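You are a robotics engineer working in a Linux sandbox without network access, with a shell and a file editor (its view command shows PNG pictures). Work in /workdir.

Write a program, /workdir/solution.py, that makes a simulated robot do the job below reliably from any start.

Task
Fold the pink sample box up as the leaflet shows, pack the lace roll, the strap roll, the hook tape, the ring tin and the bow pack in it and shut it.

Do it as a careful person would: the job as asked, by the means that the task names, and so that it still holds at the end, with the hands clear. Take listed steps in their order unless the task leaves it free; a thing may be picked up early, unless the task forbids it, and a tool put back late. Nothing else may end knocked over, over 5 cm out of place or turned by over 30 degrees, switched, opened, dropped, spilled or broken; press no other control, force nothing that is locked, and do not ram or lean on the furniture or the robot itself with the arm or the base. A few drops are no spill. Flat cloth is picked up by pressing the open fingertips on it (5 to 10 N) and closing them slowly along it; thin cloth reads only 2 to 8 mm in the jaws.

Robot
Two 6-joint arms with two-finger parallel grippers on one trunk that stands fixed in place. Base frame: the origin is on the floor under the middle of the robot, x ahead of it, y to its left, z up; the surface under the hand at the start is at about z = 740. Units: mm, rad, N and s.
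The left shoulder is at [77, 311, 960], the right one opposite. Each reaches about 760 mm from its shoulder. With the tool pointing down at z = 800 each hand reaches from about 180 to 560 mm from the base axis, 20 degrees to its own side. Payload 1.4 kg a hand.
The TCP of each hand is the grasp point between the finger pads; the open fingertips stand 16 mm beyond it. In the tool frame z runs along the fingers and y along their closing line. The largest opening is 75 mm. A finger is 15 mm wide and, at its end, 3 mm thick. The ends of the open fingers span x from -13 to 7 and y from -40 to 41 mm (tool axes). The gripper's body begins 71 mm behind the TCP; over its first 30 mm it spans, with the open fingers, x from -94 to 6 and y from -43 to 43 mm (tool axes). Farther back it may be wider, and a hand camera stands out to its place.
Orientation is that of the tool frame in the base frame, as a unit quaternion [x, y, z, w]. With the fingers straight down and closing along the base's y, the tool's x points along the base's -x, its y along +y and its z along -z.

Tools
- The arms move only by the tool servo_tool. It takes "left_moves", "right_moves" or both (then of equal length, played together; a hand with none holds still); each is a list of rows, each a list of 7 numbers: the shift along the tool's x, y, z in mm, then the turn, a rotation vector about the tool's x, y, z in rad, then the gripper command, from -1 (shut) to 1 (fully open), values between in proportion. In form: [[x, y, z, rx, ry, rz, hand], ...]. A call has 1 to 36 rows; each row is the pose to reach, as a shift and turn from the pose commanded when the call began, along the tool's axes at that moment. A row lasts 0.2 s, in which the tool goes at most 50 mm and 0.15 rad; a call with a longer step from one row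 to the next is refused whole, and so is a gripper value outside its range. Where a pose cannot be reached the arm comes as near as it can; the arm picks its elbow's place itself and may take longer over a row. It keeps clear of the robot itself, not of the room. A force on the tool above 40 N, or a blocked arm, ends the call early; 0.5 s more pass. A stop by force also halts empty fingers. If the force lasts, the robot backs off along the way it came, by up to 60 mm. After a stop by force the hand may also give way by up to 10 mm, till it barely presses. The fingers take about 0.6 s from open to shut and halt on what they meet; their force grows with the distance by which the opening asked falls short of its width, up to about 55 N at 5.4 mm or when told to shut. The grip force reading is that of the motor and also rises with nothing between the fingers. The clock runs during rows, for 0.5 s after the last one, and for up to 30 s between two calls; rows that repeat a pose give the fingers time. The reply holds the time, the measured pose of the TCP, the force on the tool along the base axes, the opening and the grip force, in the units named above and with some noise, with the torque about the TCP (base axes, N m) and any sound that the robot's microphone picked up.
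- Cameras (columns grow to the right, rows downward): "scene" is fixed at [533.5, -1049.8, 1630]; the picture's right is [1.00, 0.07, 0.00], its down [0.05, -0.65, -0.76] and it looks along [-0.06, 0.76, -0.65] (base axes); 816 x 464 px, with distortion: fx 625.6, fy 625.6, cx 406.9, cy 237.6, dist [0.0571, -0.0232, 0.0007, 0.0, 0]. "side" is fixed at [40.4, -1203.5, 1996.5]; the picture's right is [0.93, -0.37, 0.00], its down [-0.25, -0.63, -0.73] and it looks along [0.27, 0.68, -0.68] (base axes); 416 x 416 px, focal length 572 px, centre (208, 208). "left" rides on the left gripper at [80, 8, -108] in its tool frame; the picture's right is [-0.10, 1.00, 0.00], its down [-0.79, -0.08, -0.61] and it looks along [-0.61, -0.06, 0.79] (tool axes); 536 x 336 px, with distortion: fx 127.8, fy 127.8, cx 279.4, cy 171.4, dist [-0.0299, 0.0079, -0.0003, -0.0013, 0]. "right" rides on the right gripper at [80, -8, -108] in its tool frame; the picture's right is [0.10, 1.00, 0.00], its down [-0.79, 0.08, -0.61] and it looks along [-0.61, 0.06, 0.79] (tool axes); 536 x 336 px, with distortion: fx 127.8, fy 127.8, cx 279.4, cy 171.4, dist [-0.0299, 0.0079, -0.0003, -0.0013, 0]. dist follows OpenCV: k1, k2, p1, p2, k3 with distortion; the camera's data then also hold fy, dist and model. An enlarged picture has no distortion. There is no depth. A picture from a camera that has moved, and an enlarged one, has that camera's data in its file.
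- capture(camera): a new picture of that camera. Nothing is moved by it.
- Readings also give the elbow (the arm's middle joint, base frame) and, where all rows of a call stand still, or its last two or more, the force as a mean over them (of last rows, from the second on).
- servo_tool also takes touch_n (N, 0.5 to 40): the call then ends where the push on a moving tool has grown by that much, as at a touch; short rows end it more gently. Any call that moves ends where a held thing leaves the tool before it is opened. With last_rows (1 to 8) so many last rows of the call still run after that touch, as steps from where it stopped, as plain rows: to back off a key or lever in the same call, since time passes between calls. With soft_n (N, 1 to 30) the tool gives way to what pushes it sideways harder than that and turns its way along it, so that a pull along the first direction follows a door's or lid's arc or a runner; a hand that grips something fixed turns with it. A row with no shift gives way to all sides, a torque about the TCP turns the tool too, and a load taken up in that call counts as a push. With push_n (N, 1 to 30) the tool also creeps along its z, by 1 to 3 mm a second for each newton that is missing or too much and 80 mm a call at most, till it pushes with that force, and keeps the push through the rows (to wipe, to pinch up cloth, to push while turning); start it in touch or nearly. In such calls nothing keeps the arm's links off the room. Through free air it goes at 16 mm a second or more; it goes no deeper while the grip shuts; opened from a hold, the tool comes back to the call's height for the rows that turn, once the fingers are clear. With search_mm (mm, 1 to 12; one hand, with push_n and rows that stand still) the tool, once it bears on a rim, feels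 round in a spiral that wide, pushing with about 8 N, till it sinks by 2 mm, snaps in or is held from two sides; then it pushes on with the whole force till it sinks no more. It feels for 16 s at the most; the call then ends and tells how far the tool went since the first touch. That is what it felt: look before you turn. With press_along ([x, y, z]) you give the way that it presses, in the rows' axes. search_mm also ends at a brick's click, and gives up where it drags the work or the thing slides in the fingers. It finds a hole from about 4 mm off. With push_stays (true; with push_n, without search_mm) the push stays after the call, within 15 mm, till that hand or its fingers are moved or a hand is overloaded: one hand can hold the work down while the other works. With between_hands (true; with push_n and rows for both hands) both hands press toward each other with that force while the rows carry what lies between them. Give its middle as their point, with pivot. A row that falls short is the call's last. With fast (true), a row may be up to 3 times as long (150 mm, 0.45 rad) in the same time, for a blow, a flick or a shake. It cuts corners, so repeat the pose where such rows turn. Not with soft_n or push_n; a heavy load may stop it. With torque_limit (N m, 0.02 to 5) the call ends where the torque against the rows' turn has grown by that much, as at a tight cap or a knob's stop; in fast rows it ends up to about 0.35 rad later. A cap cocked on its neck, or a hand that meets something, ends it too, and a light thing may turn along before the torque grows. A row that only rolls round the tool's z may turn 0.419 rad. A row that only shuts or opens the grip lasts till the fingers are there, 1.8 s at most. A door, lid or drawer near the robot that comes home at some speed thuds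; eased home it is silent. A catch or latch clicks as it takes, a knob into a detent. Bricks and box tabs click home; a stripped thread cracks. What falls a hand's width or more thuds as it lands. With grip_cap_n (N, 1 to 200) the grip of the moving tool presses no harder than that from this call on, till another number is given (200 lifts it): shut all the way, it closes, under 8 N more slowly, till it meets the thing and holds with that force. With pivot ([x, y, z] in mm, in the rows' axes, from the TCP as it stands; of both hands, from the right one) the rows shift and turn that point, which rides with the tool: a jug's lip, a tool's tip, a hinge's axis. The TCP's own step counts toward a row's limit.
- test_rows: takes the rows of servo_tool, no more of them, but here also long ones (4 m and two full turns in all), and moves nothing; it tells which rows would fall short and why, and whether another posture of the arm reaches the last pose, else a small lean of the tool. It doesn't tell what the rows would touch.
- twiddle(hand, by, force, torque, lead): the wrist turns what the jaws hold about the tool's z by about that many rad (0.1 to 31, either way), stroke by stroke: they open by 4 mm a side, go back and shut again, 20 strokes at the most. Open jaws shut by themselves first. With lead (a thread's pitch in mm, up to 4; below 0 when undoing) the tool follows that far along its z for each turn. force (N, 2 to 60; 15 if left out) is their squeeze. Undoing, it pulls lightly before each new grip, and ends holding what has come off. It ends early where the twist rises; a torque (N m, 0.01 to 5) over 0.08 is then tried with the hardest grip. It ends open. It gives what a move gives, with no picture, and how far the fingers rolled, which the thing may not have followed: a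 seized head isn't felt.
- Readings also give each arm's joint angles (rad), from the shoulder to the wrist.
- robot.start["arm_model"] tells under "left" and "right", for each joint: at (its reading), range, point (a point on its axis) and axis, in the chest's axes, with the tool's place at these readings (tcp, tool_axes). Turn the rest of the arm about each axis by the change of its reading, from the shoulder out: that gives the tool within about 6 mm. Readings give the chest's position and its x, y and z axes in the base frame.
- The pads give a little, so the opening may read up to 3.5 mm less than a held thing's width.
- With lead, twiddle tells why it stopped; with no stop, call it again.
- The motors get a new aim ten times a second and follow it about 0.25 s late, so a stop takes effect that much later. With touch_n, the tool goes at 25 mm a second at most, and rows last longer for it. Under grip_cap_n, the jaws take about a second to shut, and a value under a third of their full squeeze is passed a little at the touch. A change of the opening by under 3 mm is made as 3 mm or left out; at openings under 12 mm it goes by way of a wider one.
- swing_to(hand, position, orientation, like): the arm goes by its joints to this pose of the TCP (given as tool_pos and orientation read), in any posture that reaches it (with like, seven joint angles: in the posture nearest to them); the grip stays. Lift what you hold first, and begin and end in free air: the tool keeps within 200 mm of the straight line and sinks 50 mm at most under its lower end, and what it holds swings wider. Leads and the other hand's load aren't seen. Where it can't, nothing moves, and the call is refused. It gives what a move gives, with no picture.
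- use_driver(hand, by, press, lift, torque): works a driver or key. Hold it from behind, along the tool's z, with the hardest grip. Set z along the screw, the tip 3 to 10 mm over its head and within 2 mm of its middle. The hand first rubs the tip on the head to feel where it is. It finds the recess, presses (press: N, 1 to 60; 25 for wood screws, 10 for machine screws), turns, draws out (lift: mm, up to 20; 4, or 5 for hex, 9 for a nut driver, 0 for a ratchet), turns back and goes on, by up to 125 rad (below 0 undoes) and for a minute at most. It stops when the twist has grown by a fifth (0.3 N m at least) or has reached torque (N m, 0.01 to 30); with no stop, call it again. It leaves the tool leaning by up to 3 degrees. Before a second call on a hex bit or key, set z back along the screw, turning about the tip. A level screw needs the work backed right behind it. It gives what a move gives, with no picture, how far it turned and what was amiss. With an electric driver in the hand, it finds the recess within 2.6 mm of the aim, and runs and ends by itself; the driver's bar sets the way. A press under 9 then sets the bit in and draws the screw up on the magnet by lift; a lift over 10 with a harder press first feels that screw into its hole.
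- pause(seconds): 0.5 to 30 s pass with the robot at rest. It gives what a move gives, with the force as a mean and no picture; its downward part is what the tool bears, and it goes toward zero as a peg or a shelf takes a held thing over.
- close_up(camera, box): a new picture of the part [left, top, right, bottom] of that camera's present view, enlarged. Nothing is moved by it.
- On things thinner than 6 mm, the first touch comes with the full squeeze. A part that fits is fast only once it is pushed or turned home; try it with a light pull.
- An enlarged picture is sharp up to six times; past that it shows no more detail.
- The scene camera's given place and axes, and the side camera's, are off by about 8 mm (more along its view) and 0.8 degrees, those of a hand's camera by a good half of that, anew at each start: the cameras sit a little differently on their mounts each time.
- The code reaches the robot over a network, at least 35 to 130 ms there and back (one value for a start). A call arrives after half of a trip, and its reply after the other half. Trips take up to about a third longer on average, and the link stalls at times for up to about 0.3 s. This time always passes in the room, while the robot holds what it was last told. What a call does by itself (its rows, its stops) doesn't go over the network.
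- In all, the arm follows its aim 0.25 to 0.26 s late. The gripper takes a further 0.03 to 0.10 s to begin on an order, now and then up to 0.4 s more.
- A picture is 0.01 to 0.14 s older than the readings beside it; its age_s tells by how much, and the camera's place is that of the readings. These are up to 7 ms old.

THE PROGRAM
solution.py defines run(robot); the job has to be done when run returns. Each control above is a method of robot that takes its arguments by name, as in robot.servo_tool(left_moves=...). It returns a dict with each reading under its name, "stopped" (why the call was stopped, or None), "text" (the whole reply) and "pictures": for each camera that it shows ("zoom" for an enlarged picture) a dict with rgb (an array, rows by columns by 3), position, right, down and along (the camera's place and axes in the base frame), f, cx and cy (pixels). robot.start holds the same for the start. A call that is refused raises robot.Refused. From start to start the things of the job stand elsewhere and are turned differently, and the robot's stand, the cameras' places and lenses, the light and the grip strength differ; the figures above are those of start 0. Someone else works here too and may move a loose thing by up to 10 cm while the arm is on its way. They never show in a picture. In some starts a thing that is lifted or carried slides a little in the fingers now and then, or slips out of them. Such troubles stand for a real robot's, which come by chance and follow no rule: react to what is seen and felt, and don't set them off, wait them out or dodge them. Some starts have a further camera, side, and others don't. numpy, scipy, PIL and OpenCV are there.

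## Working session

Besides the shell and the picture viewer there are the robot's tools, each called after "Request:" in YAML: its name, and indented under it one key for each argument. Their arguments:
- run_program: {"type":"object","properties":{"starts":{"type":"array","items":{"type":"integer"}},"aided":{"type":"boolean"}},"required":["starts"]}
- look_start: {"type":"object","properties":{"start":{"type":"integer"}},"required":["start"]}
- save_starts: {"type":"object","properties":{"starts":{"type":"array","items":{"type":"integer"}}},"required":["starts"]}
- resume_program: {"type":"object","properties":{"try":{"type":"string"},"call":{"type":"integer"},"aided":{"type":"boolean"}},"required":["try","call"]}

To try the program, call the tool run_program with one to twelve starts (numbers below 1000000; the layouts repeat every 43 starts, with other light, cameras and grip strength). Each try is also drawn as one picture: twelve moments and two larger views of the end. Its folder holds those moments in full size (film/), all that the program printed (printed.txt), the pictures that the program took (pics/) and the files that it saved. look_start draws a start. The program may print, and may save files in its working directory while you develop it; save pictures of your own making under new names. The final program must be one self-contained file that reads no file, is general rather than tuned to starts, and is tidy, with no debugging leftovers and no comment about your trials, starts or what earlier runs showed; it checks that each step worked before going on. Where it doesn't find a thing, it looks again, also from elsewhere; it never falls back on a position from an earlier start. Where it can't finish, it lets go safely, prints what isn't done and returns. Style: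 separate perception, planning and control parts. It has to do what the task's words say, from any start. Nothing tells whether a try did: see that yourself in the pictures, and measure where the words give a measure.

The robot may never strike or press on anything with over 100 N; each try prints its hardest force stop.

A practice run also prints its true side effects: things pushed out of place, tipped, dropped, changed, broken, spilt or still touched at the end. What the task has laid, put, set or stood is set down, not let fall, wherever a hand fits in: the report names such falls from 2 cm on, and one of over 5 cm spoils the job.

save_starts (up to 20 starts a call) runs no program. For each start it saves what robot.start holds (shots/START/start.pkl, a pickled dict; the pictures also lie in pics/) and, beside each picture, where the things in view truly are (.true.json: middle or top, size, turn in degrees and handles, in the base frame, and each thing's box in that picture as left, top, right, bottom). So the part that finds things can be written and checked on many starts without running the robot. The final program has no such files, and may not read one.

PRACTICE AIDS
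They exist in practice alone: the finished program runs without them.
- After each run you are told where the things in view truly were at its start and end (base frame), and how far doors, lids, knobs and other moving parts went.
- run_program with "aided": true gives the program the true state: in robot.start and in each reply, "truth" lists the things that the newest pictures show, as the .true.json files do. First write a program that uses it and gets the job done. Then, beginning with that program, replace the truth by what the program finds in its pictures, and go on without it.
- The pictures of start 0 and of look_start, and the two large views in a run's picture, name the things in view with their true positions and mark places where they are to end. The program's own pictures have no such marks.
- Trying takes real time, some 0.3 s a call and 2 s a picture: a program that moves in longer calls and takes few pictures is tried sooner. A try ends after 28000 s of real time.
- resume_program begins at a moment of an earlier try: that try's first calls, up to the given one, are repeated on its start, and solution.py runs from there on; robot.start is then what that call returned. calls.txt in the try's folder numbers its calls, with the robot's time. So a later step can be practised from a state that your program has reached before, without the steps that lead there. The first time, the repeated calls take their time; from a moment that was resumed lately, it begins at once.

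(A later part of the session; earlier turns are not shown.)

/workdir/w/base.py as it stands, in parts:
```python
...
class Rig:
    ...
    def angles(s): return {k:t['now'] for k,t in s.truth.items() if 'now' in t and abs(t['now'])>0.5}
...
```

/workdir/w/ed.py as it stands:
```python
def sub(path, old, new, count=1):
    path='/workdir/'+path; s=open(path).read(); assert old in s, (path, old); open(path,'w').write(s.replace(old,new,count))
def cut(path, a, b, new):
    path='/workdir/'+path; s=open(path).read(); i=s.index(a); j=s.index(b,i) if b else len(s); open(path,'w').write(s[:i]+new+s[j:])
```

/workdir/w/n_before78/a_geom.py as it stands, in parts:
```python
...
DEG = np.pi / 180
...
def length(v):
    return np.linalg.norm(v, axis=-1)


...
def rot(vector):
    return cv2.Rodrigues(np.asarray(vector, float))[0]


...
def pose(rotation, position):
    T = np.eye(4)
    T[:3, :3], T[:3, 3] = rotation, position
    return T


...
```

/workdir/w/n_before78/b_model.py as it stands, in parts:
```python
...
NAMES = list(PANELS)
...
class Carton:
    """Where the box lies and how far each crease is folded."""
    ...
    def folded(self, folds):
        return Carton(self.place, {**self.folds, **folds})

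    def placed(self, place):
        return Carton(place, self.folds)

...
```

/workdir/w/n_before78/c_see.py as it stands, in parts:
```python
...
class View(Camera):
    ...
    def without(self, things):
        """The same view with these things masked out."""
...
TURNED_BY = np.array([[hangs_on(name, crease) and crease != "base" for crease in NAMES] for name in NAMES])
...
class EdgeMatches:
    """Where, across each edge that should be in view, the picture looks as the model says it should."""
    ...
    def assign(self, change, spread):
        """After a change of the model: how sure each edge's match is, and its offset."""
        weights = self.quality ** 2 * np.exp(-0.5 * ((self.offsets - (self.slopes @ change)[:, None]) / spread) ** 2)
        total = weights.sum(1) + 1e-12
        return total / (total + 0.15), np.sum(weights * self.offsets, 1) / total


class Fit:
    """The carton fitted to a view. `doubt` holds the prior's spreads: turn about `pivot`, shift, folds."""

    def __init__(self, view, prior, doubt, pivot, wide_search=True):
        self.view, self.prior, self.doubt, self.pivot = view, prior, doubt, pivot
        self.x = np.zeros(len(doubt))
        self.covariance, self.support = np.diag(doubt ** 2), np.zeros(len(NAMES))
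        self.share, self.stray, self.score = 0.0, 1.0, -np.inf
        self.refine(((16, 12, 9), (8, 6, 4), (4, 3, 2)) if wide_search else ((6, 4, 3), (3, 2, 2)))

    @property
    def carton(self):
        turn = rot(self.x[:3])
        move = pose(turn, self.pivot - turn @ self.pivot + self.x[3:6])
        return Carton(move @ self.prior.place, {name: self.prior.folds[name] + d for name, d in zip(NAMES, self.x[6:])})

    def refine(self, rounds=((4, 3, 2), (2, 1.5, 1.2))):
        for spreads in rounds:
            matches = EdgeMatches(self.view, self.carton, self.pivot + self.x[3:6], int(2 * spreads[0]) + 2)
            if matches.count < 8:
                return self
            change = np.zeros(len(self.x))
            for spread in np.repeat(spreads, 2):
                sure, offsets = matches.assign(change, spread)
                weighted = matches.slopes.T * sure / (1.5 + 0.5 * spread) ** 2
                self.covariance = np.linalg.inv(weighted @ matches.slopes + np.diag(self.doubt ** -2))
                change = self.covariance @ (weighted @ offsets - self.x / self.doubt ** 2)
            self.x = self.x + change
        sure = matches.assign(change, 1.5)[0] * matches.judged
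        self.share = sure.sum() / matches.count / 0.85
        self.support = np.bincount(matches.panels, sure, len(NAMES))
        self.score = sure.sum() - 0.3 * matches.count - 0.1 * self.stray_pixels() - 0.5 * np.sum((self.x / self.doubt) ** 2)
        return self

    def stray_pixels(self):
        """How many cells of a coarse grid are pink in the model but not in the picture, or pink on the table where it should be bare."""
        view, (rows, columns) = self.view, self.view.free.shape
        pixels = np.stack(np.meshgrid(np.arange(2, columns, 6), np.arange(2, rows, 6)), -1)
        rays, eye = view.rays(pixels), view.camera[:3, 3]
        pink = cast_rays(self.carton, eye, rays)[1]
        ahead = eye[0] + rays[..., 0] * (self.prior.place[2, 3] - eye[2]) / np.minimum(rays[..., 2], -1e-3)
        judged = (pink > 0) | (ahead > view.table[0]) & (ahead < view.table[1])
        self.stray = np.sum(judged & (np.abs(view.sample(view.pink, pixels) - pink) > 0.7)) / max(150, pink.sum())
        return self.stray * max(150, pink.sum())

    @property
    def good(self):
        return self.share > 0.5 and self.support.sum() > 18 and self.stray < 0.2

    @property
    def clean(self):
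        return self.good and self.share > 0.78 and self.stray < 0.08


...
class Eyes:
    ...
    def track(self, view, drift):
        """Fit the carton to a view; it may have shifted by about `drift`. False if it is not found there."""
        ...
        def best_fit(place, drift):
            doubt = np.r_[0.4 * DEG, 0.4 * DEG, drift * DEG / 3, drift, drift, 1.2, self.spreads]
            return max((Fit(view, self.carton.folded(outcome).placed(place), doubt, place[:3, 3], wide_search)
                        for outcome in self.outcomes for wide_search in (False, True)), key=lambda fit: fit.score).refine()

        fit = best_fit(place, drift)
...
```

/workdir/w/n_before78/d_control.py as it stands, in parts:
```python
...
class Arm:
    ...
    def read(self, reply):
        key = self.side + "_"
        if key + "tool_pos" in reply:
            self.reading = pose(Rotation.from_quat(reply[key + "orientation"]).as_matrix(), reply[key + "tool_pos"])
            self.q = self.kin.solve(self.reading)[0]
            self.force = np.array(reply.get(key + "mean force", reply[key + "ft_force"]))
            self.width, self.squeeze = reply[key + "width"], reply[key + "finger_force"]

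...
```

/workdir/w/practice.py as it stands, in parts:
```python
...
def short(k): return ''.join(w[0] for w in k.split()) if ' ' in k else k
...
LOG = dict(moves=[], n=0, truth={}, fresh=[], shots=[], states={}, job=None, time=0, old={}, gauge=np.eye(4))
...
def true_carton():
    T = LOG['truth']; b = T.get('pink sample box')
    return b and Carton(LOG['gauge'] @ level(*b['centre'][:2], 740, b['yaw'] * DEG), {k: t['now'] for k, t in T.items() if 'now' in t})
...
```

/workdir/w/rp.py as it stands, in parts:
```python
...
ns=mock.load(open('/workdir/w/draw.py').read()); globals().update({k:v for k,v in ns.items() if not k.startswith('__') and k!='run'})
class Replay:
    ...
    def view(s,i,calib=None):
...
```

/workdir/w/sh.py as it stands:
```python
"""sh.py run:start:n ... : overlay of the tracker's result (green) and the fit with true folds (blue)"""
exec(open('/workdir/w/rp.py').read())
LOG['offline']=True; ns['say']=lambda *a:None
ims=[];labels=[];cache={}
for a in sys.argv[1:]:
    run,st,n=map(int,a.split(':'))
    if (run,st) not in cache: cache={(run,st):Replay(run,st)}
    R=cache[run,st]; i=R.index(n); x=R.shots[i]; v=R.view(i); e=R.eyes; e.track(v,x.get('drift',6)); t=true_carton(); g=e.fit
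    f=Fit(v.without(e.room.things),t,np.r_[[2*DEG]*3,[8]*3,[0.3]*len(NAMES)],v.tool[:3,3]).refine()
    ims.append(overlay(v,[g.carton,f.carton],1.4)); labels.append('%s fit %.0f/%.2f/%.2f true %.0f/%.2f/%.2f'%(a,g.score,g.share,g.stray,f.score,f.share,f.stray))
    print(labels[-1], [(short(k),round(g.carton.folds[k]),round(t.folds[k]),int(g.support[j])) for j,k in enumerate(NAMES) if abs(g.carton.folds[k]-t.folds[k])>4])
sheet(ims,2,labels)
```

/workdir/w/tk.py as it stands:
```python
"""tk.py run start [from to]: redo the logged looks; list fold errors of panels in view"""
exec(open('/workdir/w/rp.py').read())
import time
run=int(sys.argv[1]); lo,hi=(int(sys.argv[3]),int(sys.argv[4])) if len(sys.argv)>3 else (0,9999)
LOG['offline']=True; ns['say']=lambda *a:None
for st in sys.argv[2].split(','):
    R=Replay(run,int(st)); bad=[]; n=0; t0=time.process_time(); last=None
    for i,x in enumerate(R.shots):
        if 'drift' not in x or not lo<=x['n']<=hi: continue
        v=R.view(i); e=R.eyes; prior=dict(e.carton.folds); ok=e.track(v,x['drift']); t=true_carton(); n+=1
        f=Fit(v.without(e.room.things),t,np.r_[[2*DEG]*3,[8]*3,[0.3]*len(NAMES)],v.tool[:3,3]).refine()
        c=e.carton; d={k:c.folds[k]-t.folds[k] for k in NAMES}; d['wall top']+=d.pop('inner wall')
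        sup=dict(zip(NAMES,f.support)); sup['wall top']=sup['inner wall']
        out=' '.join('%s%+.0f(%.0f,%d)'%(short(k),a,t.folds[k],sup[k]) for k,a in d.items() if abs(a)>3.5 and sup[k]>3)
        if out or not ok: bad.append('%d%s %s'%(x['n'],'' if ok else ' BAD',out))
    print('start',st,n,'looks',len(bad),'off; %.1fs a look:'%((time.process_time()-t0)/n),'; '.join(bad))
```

View /workdir/w/m.png

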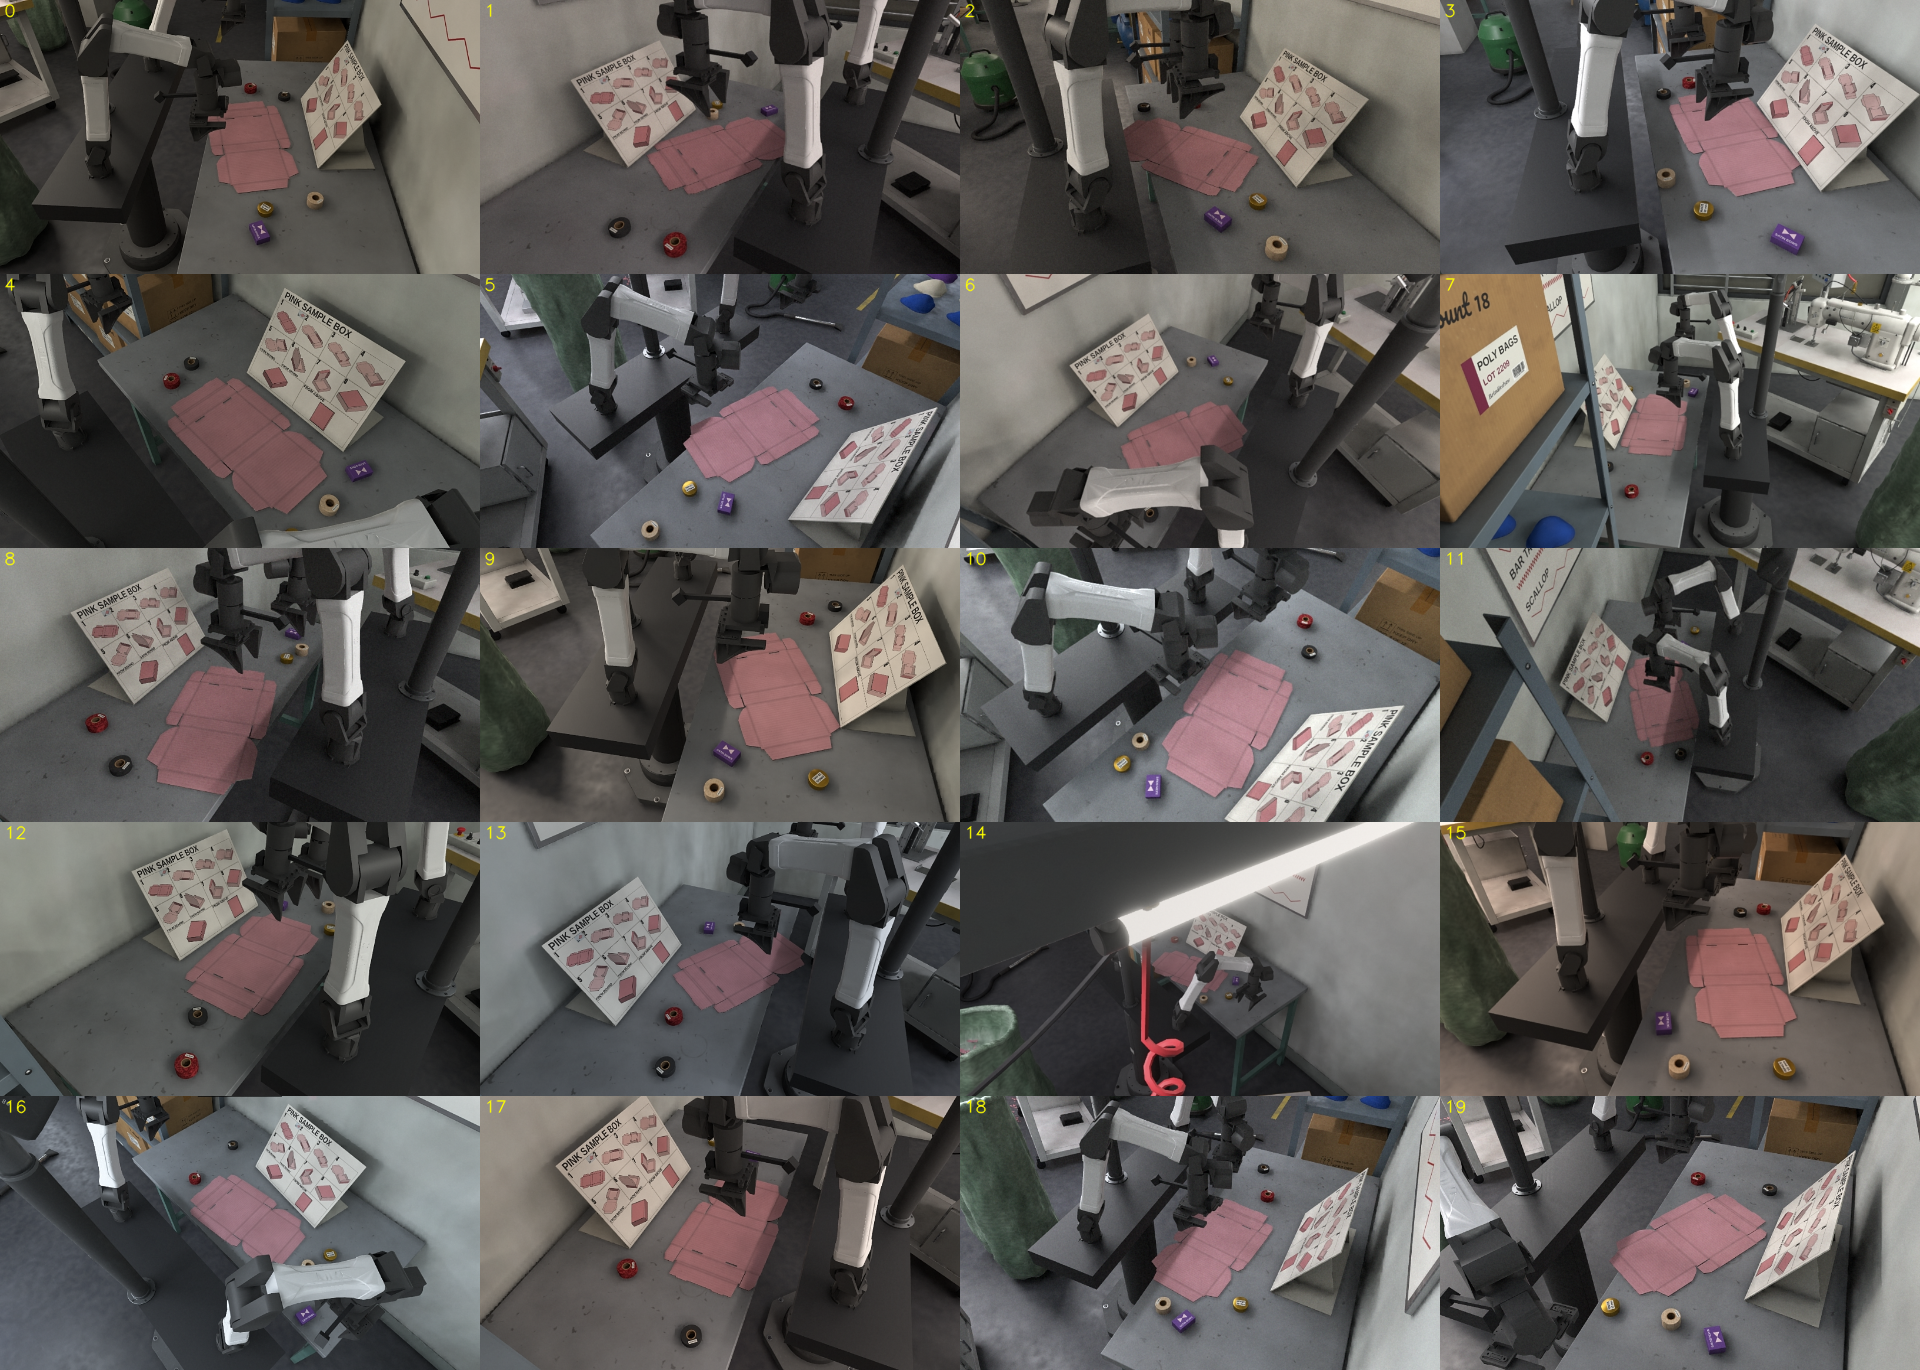

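```bash
cd /workdir; export OMP_NUM_THREADS=1; (python3 w/tk.py 78 0,1,2,3 > w/o1.txt 2>&1 &) ; python3 w/tk.py 78 4,5,6,7 > w/o2.txt 2>&1; sleep 45; cut -c1-1500 w/o1.txt w/o2.txt; cat w/draw.py
```

```text
start 0 115 looks 29 off; 0.2s a look: 156 rs-7(86,25) rbe-6(-5,20); 286 lbe+6(-6,8); 288 lbe+5(-6,19); 302 lbe+4(-9,11); 517 BAD ; 518 BAD ; 529 rfe+9(84,10) lfe+9(85,3); 536 rfe+8(84,3) lfe+9(85,7); 544 lfe+8(85,8); 549 wt-4(55,8); 558 wt-4(55,11); 561 wt-4(55,25); 579 fw+18(0,7) wt-90(75,7); 587 wt-61(55,18); 590 wt-61(55,15); 593 wt-60(55,15); 597 wt-61(55,23); 601 wt-61(55,7); 605 wt-60(55,6); 610 wt-61(55,12); 616 fw-4(13,7) wt-64(55,5); 628 fw+14(-0,6) wt-41(50,7); 636 wt-8(43,27); 677 fw+9(1,9); 685 wt-4(43,32); 725 fw+16(1,9) wt-33(44,7); 733 fw+7(13,4) wt-17(43,32); 775 fw+5(1,7) wt-10(45,4); 783 wt-4(44,32)
start 1 96 looks 15 off; 0.2s a look: 83 rs-6(16,17); 395 lbe-81(84,4); 437 rbe-4(-7,12); 579 wt-89(86,7); 586 wt-89(86,10); 598 wt-84(86,3); 633 wt-79(86,7); 640 wt-78(86,11); 686 wt-71(86,5); 693 wt-71(86,11); 736 ls-5(92,25); 744 ls-4(89,13); 747 wt-70(86,4); 784 wt-80(87,7); 788 wt-80(87,5)
start 2 57 looks 3 off; 0.1s a look: 139 lfe+11(-6,5); 152 lfe+11(-6,5); 163 lfe+11(-6,3)
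start 3 154 looks 48 off; 0.3s a look: 469 wt-6(83,4); 687 wt-87(85,3); 690 wt-90(85,23); 694 wt-89(85,11); 733 wt+4(86,3); 736 wt+14(86,24); 740 wt+8(86,12); 783 wt+11(85,3); 786 wt+11(85,6); 925 wt+12(85,5); 935 BAD bw-23(38,3); 936 BAD ; 943 BAD lf+4(56,13); 944 BAD lf+4(56,22); 947 BAD wt+12(85,4) bw-21(36,11) lf+4(56,11); 948 BAD wt+12(85,5) bw-21(36,14) lf+4(56,28); 951 wt+18(85,4) llw+7(81,28); 955 bw-4(37,7) llw+5(81,13); 991 rs-4(90,23); 1009 llw+4(81,5); 1096 wt+11(85,5); 1105 BAD ; 1106 wt+11(85,6); 1132 lf-6(84,21) lbe-6(91,5) llw+4(78,13); 1136 lbe-6(91,3); 1143 wt+11(85,6); 1151 wt+10(85,16); 1176 lf-4(84,4) lbe-4(90,3); 1187 wt+11(85,6); 1196 wt+11(85,16); 1223 wt+12(85,4) lf-10(84,14) lbe-5(90,5); 1229 BAD wt+12(85,4) bw+30(30,9); 1230 BAD wt+12(85,9) bw+30(30,4); 1237 wt+12(85,4) bw-6(31,12) lf-21(108,15); 1241 wt+13(85,8) bw-6(35,7); 1244 bw-7(35,8); 1248 wt+13(85,4); 1269 wt+13(85,6); 1277 wt+10(85,14); 1302 wt+12(85,6) lbe-6(90,6); 1308 wt+12(85,3) lbe-6(90,5); 1315 wt+11(85,6); 1323 wt+12(85,16); 1349 wt+13(85,7) lbe-5(90,7); 1355 bw-6(54,8) lbe-5(90,9); 1364 wt+11(85,5); 1373 wt+10(85,16); 1399 lbe-4(90,8)
start 4 109 looks 21 off; 0.3s a look: 104 rs-6(34,26); 117 rs-6(66,26) rbe+8(0,20); 119 rs-4(66,26) rbe+7(0,3); 310 ls-8(65,26); 312 ls-4(65,26); 506 ls-6(87,14); 586 llw-5(6,25); 629 llw-12(92,26); 631 llw-4(92,26); 758 lf-4(12,38); 810 bw+15(0,3); 820 wt+4(85,3); 861 wt+5(85,4); 964 rlw-5(89,5); 994 lf+5(55,16); 1003 BAD ; 1004 rlw+5(89,9); 1007 BAD bw+42(51,15); 1008 BAD bw+42(51,14); 1011 wt+6(86,9); 1015 wt+6(86,7) rlw+5(89,9)
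start 5 94 looks 7 off; 0.1s a look: 80 rs-4(12,15); 89 rs-11(19,26); 97 rs-25(24,26); 308 ls+7(71,26); 329 lfe-4(0,19); 346 lfe-5(-5,21); 348 rlw+4(0,26)
start 6 102 looks 56 off; 0.2s a look: 164 rs-4(87,16) ls+13(0,17); 174 rs-6(87,17) ls+20(0,5); 183 rs-4(87,18) ls+4(0,26); 193 rs-6(87,16) ls-4(17,8); 203 BAD rs-6(86,16) ls-7(20,16); 204 rs-8(86,16) ls-6(20,24); 215 rs-10(86,16); 226 rs-11(86,16); 231 rs-4(86,25) ls-4(29,26); 299 ls+5(87,23) lfe+22(-8,9); 301 lfe+22(-8,17); 305 rfe-5(-9,14) lfe+21(-8,19); 319 lfe+20(-8,11) lbe+4(-8,14); 322 lfe+4(-8,17); 519 rfe+18(85,6); 522 rfe+18(85,3); 526 lfe+11(85,5); 543 rfe+19(85,5); 560 wt-10(65,8); 569 fw-4(19,3) rfe+4(81,5) lfe+11(81,4); 572 rfe+4(81,3) lfe+8(81,7); 575 rfe+4(81,3); 579 wt-13(54,32) rfe+4(81,7) lfe+8(81,7); 584 wt-10(54,24); 593 wt-10(54,24); 596 wt-6(54,14); 601 wt-6(54,6); 613 fw+8(1,4) wt-82(69,7); 621 fw-7(14,7) wt-73(54,10); 624 fw-5(14,8) wt-74(54,32); 627 wt-66(54,13); 631 fw-5(14,8) wt-74(54,32); 636 wt-66(54,27); 647 wt-66(54,29); 655 fw-6(14,3) wt-83(54,10); 658 fw-21(14,7) wt-102(54,29); 661 fw-21(14,7) wt-102(54,14); 665 fw-28(14,8) wt-121(54,32); 670 fw-28(14,8) wt-121(54,28); 681 fw-27(14,8) wt-121(54,28); 684 fw-34(14,4) wt-137(54,21); 689 BAD fw-34(14,7) wt-137(54,3); 690 BAD fw-34(14,7) wt-137(54,8); 699 wt-64(54,27); 702 fw+4(14,7) wt-64(54,21); 705 fw+4(14,8) wt-61(54,16); 709 fw+4(14,7) wt-64(54,27); 714 fw+4(14,8) wt-61(54,29); 725 fw+4(14,8) wt-61(54,28); 728 wt-61(54,29); 733 fw+12(3,7) wt-61(54,5) rbe+4(80,3) ls-7(92,23) lbe+6(75,4); 745 fw+16(0,7) wt-65(57,4) rbe+4(80,4) lbe+5(75,6); 753 fw-4(13,6) wt-69(54,5); 756 wt-68(54,20); 759 wt-63
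start 7 39 looks 1 off; 0.2s a look: 184 ls-4(33,26)
def overlay(view,cartons,scale=1):
    im=np.clip(view.rgb*1.3,0,255).astype(np.uint8).copy(); im[view.free==0]//=2
    for c,col in zip(cartons,[(0,255,0),(0,160,255),(255,255,0)]):
        if c is None: continue
        p=EDGES[:,0].astype(int); P=carry(c.frames[p],np.c_[EDGES[:,1:3],np.full(len(EDGES),CARD/2)]); u,d=view.project(P)
        hit=cast_rays(c,view.camera[:3,3],P-view.camera[:3,3])[0]
        for (a,b),z,h,k in zip(u,d,hit,p):
            if z>30 and abs(a)<2000 and abs(b)<2000 and h in(k,-1): cv2.circle(im,(int(round(a)),int(round(b))),1 if col[2]==0 and col[0]==0 else 0,col,-1)
    return cv2.resize(im,(int(536*scale),int(336*scale)),interpolation=cv2.INTER_AREA)
def sheet(ims,cols,labels=None):
    ims=[i.copy() for i in ims]
    for i,l in zip(ims,labels or []): cv2.putText(i,str(l),(4,14),0,0.45,(255,255,0),1)
    while len(ims)%cols: ims.append(ims[0]*0)
    cv2.imwrite('/workdir/w/m.png',np.vstack([np.hstack(ims[i:i+cols]) for i in range(0,len(ims),cols)])[...,::-1])
```

```bash
cd /workdir; OMP_NUM_THREADS=1 python3 w/sh.py 78:4:117 78:4:629 78:5:97 78:6:174 78:6:301 78:6:624 2>&1 | tail -7
```

```text
78:4:117 fit 92/0.91/0.04 true 133/1.01/0.01 [('rs', 60, 66, 25), ('rbe', 8, 0, 4)]
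78:4:629 fit 78/0.88/0.01 true 86/0.91/0.00 [('llw', 80, 92, 23)]
78:5:97 fit 75/0.96/0.01 true 77/0.99/0.01 [('rs', -1, 24, 26)]
78:6:174 fit 33/0.79/0.01 true 53/0.90/0.00 [('rs', 81, 87, 12), ('ls', 20, 0, 4)]
78:6:301 fit 47/0.91/0.01 true 78/0.99/0.00 [('lfe', 14, -8, 2), ('lbe', -2, -8, 0)]
78:6:624 fit 86/0.82/0.07 true 121/0.92/0.02 [('fw', 9, 14, 8), ('wt', 43, 54, 1), ('iw', 2, 65, 0)]
```

View /workdir/w/m.png

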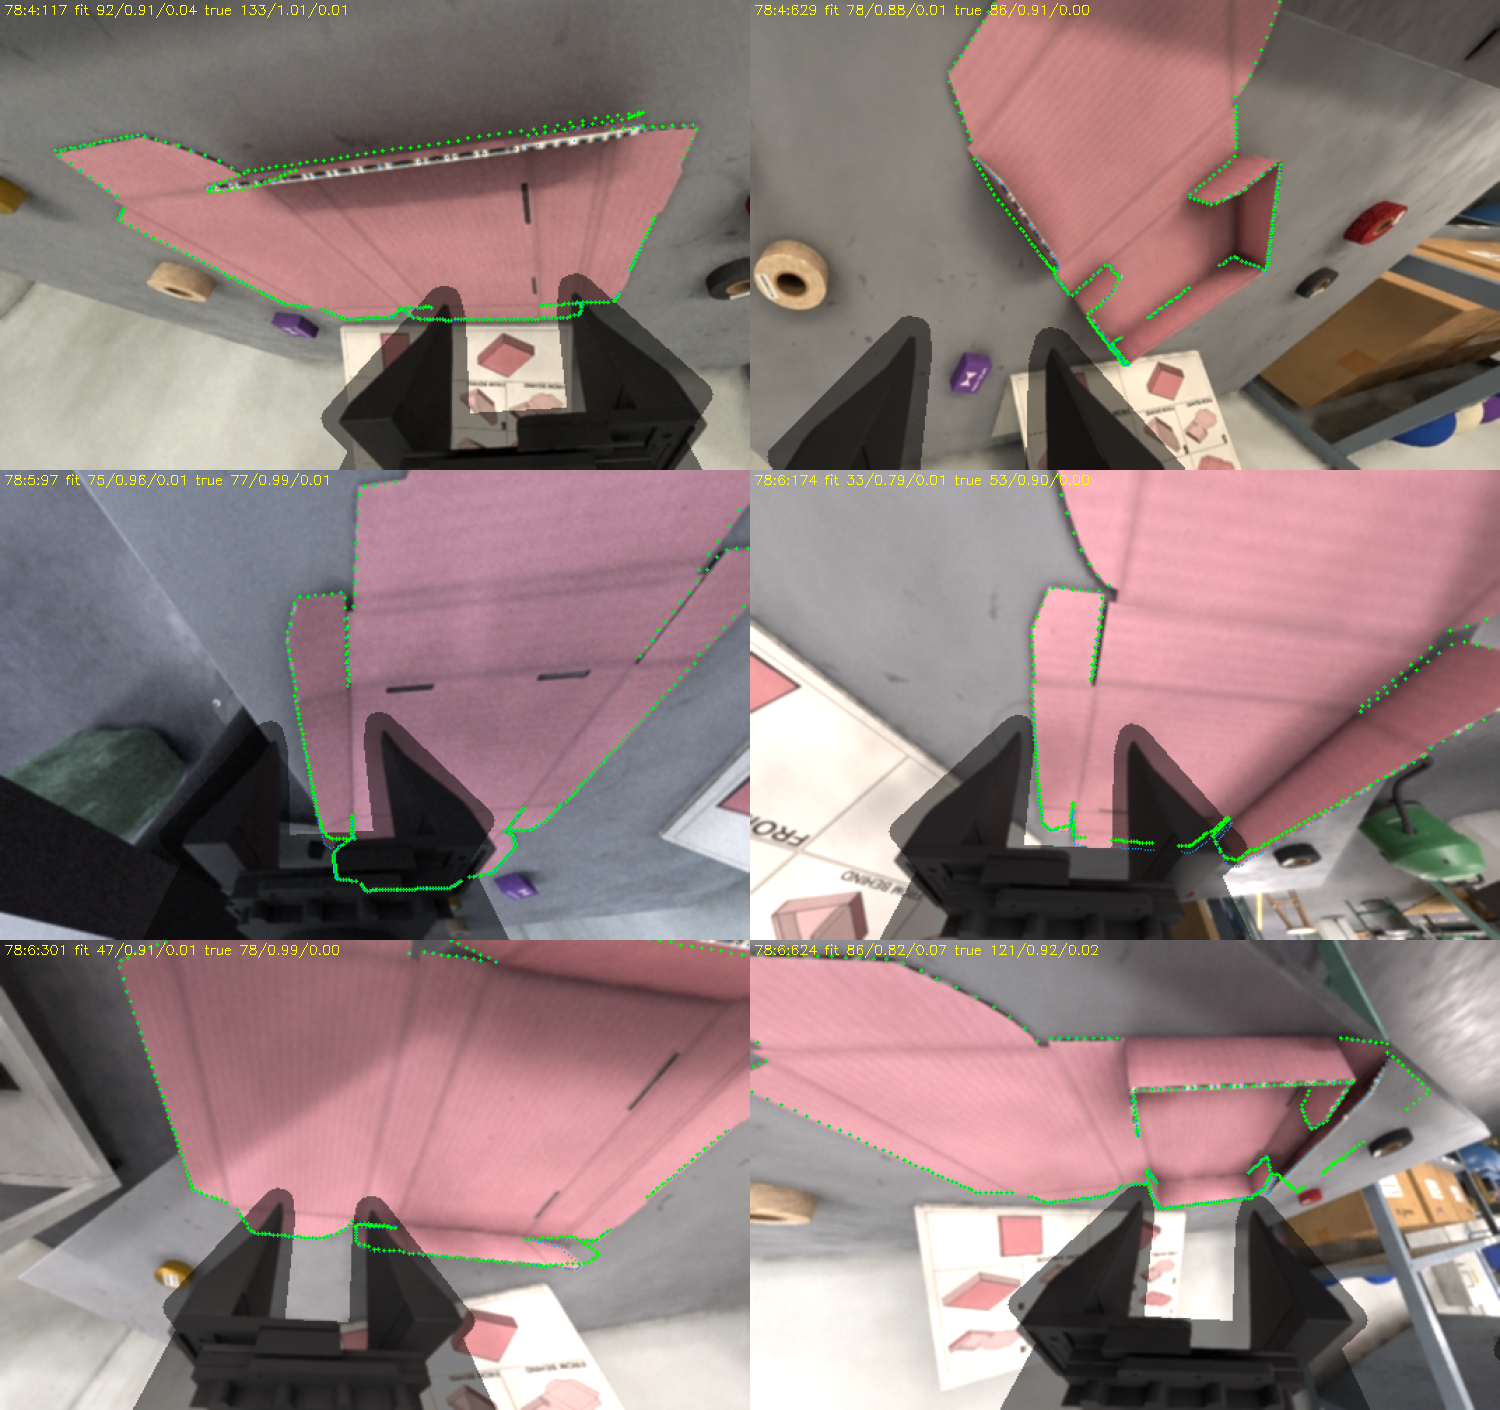

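```bash
cd /workdir; cat w/ed.py; cat w/mk.py; cat n/a_geom.py | head -60; cat w/from_lock.py
```

```text
def sub(path, old, new, count=1):
    path='/workdir/'+path; s=open(path).read(); assert old in s, (path, old); open(path,'w').write(s.replace(old,new,count))
def cut(path, a, b, new):
    path='/workdir/'+path; s=open(path).read(); i=s.index(a); j=s.index(b,i) if b else len(s); open(path,'w').write(s[:i]+new+s[j:])
"""mk.py [final] | [extra.py] [run:start:call] : build solution.py"""
import sys,glob,pickle,zlib,base64
parts=''.join(open(f).read() for f in sorted(glob.glob('/workdir/n/*.py')))
if sys.argv[1:]!=['final']:
    parts+=open('/workdir/w/practice.py').read()
    for a in sys.argv[1:]:
        if ':' in a:
            r,st,n=map(int,a.split(':')); s=pickle.load(open('/workdir/runs/%03d_start%d/log.pkl'%(r,st),'rb'))['states'][n]
            parts+='RESUME.append(%r)\n'%base64.b64encode(zlib.compress(pickle.dumps(s)))
        else: parts+=open(a).read()
open('/workdir/solution.py','w').write(parts)
"""Folds a die-cut sample box, packs five things in it and shuts its lid.

Parts: geometry, models, perception, control, planning, and the job that uses them.
Lengths are in mm and forces in N; folds and hand tilts are in degrees, other angles in rad.
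"""
import contextlib
import copy
import functools
import itertools

import cv2
import numpy as np
from scipy.optimize import least_squares
from scipy.spatial.transform import Rotation

# ---------------------------------------------------------------------------
# Geometry (poses are 4 x 4 matrices)
# ---------------------------------------------------------------------------

DEG = np.pi / 180
X, Y, Z = np.eye(3)


class Trouble(Exception):
    """A step did not come out as it should."""


class Slip(Trouble):
    """Something has left the fingers."""


def length(v):
    return np.linalg.norm(v, axis=-1)


def unit(v):
    v = np.asarray(v, float)
    return v / length(v)[..., None]


def cross(a, b):
    return np.array([a[1] * b[2] - a[2] * b[1], a[2] * b[0] - a[0] * b[2], a[0] * b[1] - a[1] * b[0]])


def rot(vector):
    return cv2.Rodrigues(np.asarray(vector, float))[0]


def rotvec(matrix):
    return Rotation.from_matrix(matrix).as_rotvec()


def pose(rotation, position):
    T = np.eye(4)
    T[:3, :3], T[:3, 3] = rotation, position
    return T


def twist(x):
    """The pose for a rotation vector followed by a shift."""
def main(job):
    if job.carton.folds['front wall'] < 80: job.perform(job.front_steps()[-2:])
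    job.side_steps = job.front_steps = list
    if job.carton.folds['back wall'] > 8: job.wing_steps = list
    job.fold_and_pack()
```

```bash
cd /workdir; cp -r n w/n_78; cat > w/e80.py <<'EOF'
import sys; sys.path.insert(0,'/workdir/w')
from ed import *
f='n/c_see.py'
cut(f,'class Fit:','    def stray_pixels','''class Fit:
    """The carton fitted to a view. `doubt` holds the prior's spreads: turn about `pivot`, shift, folds."""

    WIDE, MIDDLE, NEAR, FINE = (16, 12, 9), (8, 6, 4), (4, 3, 2), (2, 1.5, 1.2)       # rounds of search, in pixels

    def __init__(self, view, prior, doubt, pivot, rounds=(WIDE, MIDDLE, NEAR), start=None):
        self.view, self.prior, self.doubt, self.pivot = view, prior, doubt, pivot
        self.x = np.zeros(len(doubt)) if start is None else start
        self.covariance, self.support, self.misfit = np.diag(doubt ** 2), np.zeros(len(NAMES)), np.zeros(len(NAMES))
        self.share, self.stray, self.score = 0.0, 1.0, -np.inf
        self.refine(rounds)

    @property
    def carton(self):
        turn = rot(self.x[:3])
        move = pose(turn, self.pivot - turn @ self.pivot + self.x[3:6])
        return Carton(move @ self.prior.place, {name: self.prior.folds[name] + d for name, d in zip(NAMES, self.x[6:])})

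    def refine(self, rounds=(NEAR, FINE)):
        """The folds' prior has long tails, for any panel may have been knocked."""
        for spreads in rounds:
            matches = EdgeMatches(self.view, self.carton, self.pivot + self.x[3:6], int(2 * spreads[0]) + 2)
            if matches.count < 8:
                return self
            change, firmness = np.zeros(len(self.x)), self.doubt ** -2
            for spread in np.repeat(spreads, 2):
                sure, offsets = matches.assign(change, spread)
                weighted = matches.slopes.T * sure / (1.5 + 0.5 * spread) ** 2
                firmness[6:] = 5 / (4 * self.doubt ** 2 + (self.x + change) ** 2)[6:]
                self.covariance = np.linalg.inv(weighted @ matches.slopes + np.diag(firmness))
                change = self.covariance @ (weighted @ offsets - firmness * self.x)
            self.x = self.x + change
        sure, squares = matches.assign(change, 1.5)[0] * matches.judged, (self.x / self.doubt) ** 2
        self.share = sure.sum() / matches.count / 0.85
        self.support = np.bincount(matches.panels, sure, len(NAMES))
        self.misfit = np.bincount(matches.panels, matches.judged, len(NAMES)) - self.support / 0.85
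        surprise = 0.5 * squares[:6].sum() + 2.5 * np.log1p(squares[6:] / 4).sum()
        self.score = sure.sum() - 0.3 * matches.count - 0.1 * self.stray_pixels() - surprise
        return self

    def tried_at(self, index, angles):
        """The best fit that comes of trying one fold at other angles."""
        starts = np.tile(self.x, (len(angles), 1))
        starts[:, 6 + index] = angles - self.prior.folds[NAMES[index]]
        trials = [Fit(self.view, self.prior, self.doubt, self.pivot, (self.MIDDLE, self.NEAR), start) for start in starts]
        return max(max(trials, key=lambda fit: fit.score).refine(), self, key=lambda fit: fit.score + 0.5 * (fit is self))

    def searched(self):
        """The best fit that comes of trying the doubtful folds near by, and the ill-fitting ones everywhere."""
        best, bent = self, np.abs(list(self.prior.folds.values())) > 4
        for index in np.flatnonzero(self.doubt[6:] > 3.5):
            best = best.tried_at(index, best.carton.folds[NAMES[index]] + np.array([-8, 8]))
        open_folds = TURNED_BY[:, bent].any(1) | (self.doubt[6:] > 1)
        tried = ~open_folds
        for _ in range(5):
            misfits = (best.misfit @ TURNED_BY + 40 * best.stray) * ~tried
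            index = misfits.argmax()
            if misfits[index] < 4:
                break
            tried[index] = True
            best = best.tried_at(index, np.arange(0, 115, 5 if NAMES[index] in ("back wall", "lid") else 11))
        return best

''')
sub(f,'''            return max((Fit(view, self.carton.folded(outcome).placed(place), doubt, place[:3, 3], wide_search)
                        for outcome in self.outcomes for wide_search in (False, True)), key=lambda fit: fit.score).refine()
''','''            fits = [Fit(view, self.carton.folded(outcome).placed(place), doubt, place[:3, 3], rounds)
                    for outcome in self.outcomes for rounds in ((Fit.NEAR, Fit.NEAR), (Fit.WIDE, Fit.MIDDLE, Fit.NEAR))]
            return max(fits, key=lambda fit: fit.score).refine().searched()
''')
EOF
python3 w/e80.py; cat > w/tk.py <<'EOF'
"""tk.py run starts [from to]: redo the logged looks; list fold errors of panels in view; * = the true fit scores higher (search failure)"""
exec(open('/workdir/w/rp.py').read())
import time,os
run=int(sys.argv[1]); lo,hi=(int(sys.argv[3]),int(sys.argv[4])) if len(sys.argv)>3 else (0,9999)
LOG['offline']=True; ns['say']=lambda *a:None
for st in sys.argv[2].split(','):
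    R=Replay(run,int(st)); bad=[]; n=0; tt=0; last=None; pe=[]
    for i,x in enumerate(R.shots):
        if 'drift' not in x or not lo<=x['n']<=hi: continue
        v=R.view(i); e=R.eyes; t=true_carton()
        if not os.environ.get('RAW'):   # repair priors that earlier looks had spoilt
            if last is not None:
                fix={k:last.folds[k] for k in NAMES if abs(e.carton.folds[k]-last.folds[k])>6 and abs(e.carton.folds[k]-lastb.get(k,99))<0.01}
                e.outcomes=[{k:(fix[k] if k in fix and abs(a-e.carton.folds[k])<0.01 else a) for k,a in o.items()} for o in e.outcomes]
                e.carton=e.carton.folded(fix)
            nxt=[y for y in R.shots[i+1:i+2]]; lastb=nxt[0]['state']['carton'][1] if nxt else {}
        t0=time.process_time(); ok=e.track(v,x['drift']); tt+=time.process_time()-t0; n+=1; last=t
        f=Fit(v.without(e.room.things),t,np.r_[[2*DEG]*3,[8]*3,[0.3]*len(NAMES)],v.tool[:3,3]).refine()
        c=e.carton; d={k:c.folds[k]-t.folds[k] for k in NAMES}; d['wall top']+=d.pop('inner wall')
        sup=dict(zip(NAMES,f.support)); sup['wall top']=sup['inner wall']
        out=' '.join('%s%+.0f(%.0f,%d)'%(short(k),a,t.folds[k],sup[k]) for k,a in d.items() if abs(a)>(3.5 if k!='wall top' or t.folds['inner wall']<80 else 20) and sup[k]>3)
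        err=length(c.place[:2,3]-t.place[:2,3]); pe.append(err)
        if err>7: out+=' E%.0f'%err
        if out or not ok: bad.append('%d%s%s %s'%(x['n'],'' if ok else ' BAD','*' if f.score>e.fit.score+12 else '',out))
    print('start',st,n,'looks',len(bad),'off; %.1fs a look; place %.1f:'%(tt/n,np.median(pe)),'; '.join(bad),flush=True)
EOF
cat > w/tks.sh <<'EOF'
export OMP_NUM_THREADS=1
cd /workdir; r=${1:-78}
python3 w/tk.py $r ${2:-0,1,2,3} > w/o1.txt 2>&1 &
python3 w/tk.py $r ${3:-4,5,6,7} > w/o2.txt 2>&1; wait; cut -c1-${4:-900} w/o1.txt w/o2.txt
EOF
time bash w/tks.sh
```

```text
start 0 115 looks 15 off; 0.6s a look; place 1.8: 174 rs-33(86,16); 286 lbe+5(-6,8); 288 lbe+5(-6,19); 302 lbe+4(-9,11); 517 BAD  E8; 518 BAD*  E8; 549 wt-4(55,8); 579 fw+18(0,7) wt-91(75,7); 587 wt-60(55,18); 597 wt+8(55,23); 601 wt-61(55,7); 610* wt-59(55,12); 677 fw+6(1,9) wt-7(42,4); 725 fw+6(1,9) wt-8(44,7); 775 fw+6(1,7) wt-7(45,4)
start 1 96 looks 7 off; 0.3s a look; place 2.0: 83 rs-6(16,17); 93 rs-4(23,26); 395 lbe-80(84,4); 437 rbe-4(-7,12); 736 fw+5(89,3) ls-5(92,25); 744 ls-5(89,13); 778* fw-4(89,7)
start 2 57 looks 1 off; 0.6s a look; place 2.0: 139 lfe+11(-6,5)
start 3 154 looks 22 off; 0.9s a look; place 1.9: 269 lbe+4(-8,10); 469 wt-6(83,4); 861 llw-27(89,20); 917 bw+15(0,7); 935 BAD* bw-23(38,3) E38; 943* rlw-85(90,3) E45; 944 BAD* lf+4(56,22) E38; 947 BAD* lf+4(56,11) E13; 948 BAD* lf+4(56,28) E13; 951 rlw-21(90,7) llw+5(81,28); 991 rlw-9(90,23); 1009 llw+5(81,5); 1138 lbe+5(85,4); 1176 lbe-5(90,4); 1223* lbe-5(90,6); 1237* lf+17(108,15); 1302* lbe-6(90,6); 1308 lbe-6(90,5); 1323* fw+4(90,7); 1349* bw-6(54,3) lbe-5(90,7); 1355 bw-7(54,13) lbe-5(90,6); 1399 lbe-4(90,8)
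start 4 109 looks 15 off; 0.7s a look; place 1.9: 82 rs+4(15,15); 104 rs-7(34,26); 119 rs-4(66,26); 586 llw-5(6,25); 629 llw-12(92,26); 758 lf-4(12,38); 810 bw+15(0,3); 813 bw-14(15,10); 831 rlw-36(89,13); 964 rlw-6(89,5); 994 lf+4(55,14); 1003 BAD  E49; 1004 lf+5(54,6); 1007 bw+40(51,15) E20; 1008  E19
start 5 94 looks 6 off; 0.2s a look; place 1.4: 80 rs-4(12,15); 89 rs-11(19,26); 308 ls+7(71,26); 329 lfe-4(0,19); 346 lfe-5(-5,21); 348 rlw+4(0,26)
start 6 102 looks 33 off; 0.5s a look; place 1.7: 150* rs-4(87,18) E18; 164* rs-5(87,16) ls+14(0,17) E17; 174* rs-7(87,17) ls+25(0,5) E20; 183 ls-4(0,26) E10; 193* rs-7(87,16) ls-5(17,8) E22; 203 BAD* ls-7(20,16) E25; 204* rs-4(86,16) E23; 215* ls-8(25,26) E25; 226* rs-8(86,16) ls-5(29,26) E20; 231 ls-4(29,26) E9; 281  E9; 299* ls+8(87,23) lfe+56(-8,9) E11; 305 rfe-6(-9,14); 493 fw-4(91,7) wt+4(62,3); 560* wt-10(65,8); 572 fw-4(19,8); 575 rfe+4(81,3); 579 rfe+4(81,7); 584 wt-10(54,24); 613 fw+6(1,4) wt-79(69,7); 621 fw-7(14,7) wt-74(54,10) lfe-63(81,4); 627 fw-5(14,7); 631 fw-4(14,8); 636* wt-9(54,27); 655 wt-4(54,10); 658 fw-6(14,7); 670* fw-28(14,8) wt-121(54,28); 709 fw+4(14,7); 714* wt-14(54,29); 733 fw+12(3,7) rbe+4(80,3) ls-6(92,23) lbe+6(75,4); 745 fw+4(0,7) wt-9(57,4) rbe+4(80,4); 753* wt-72(54,5); 763 wt+4(54,31)
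start 7 39 looks 1 off; 0.2s a look; place 2.2: 233 lbe+4(-8,7)
real	4m57.816s
user	7m0.992s
sys	0m48.898s
```

```bash
cd /workdir; OMP_NUM_THREADS=1 python3 w/sh.py 78:0:174 78:3:861 78:4:831 78:6:150 78:3:935 78:4:629 2>&1 | tail -7
```

```text
78:0:174 fit 153/0.98/0.02 true 151/0.94/0.01 [('rs', 53, 86, 26)]
78:3:861 fit 72/0.91/0.01 true 69/0.91/0.01 [('wt', 90, 85, 1), ('iw', 101, 94, 1)]
78:4:831 fit 90/0.95/0.01 true 92/0.92/0.01 [('rlw', 53, 89, 25)]
78:6:150 fit 34/0.88/0.00 true 72/0.93/0.01 []
78:3:935 fit -21/0.70/0.16 true 5/0.93/0.01 [('wt', 90, 85, 0), ('iw', 101, 94, 0), ('lid', 14, 7, 0), ('rfe', 94, 90, 0), ('lfe', 95, 90, 0)]
78:4:629 fit 83/0.90/0.01 true 86/0.91/0.00 [('llw', 80, 92, 23)]
```

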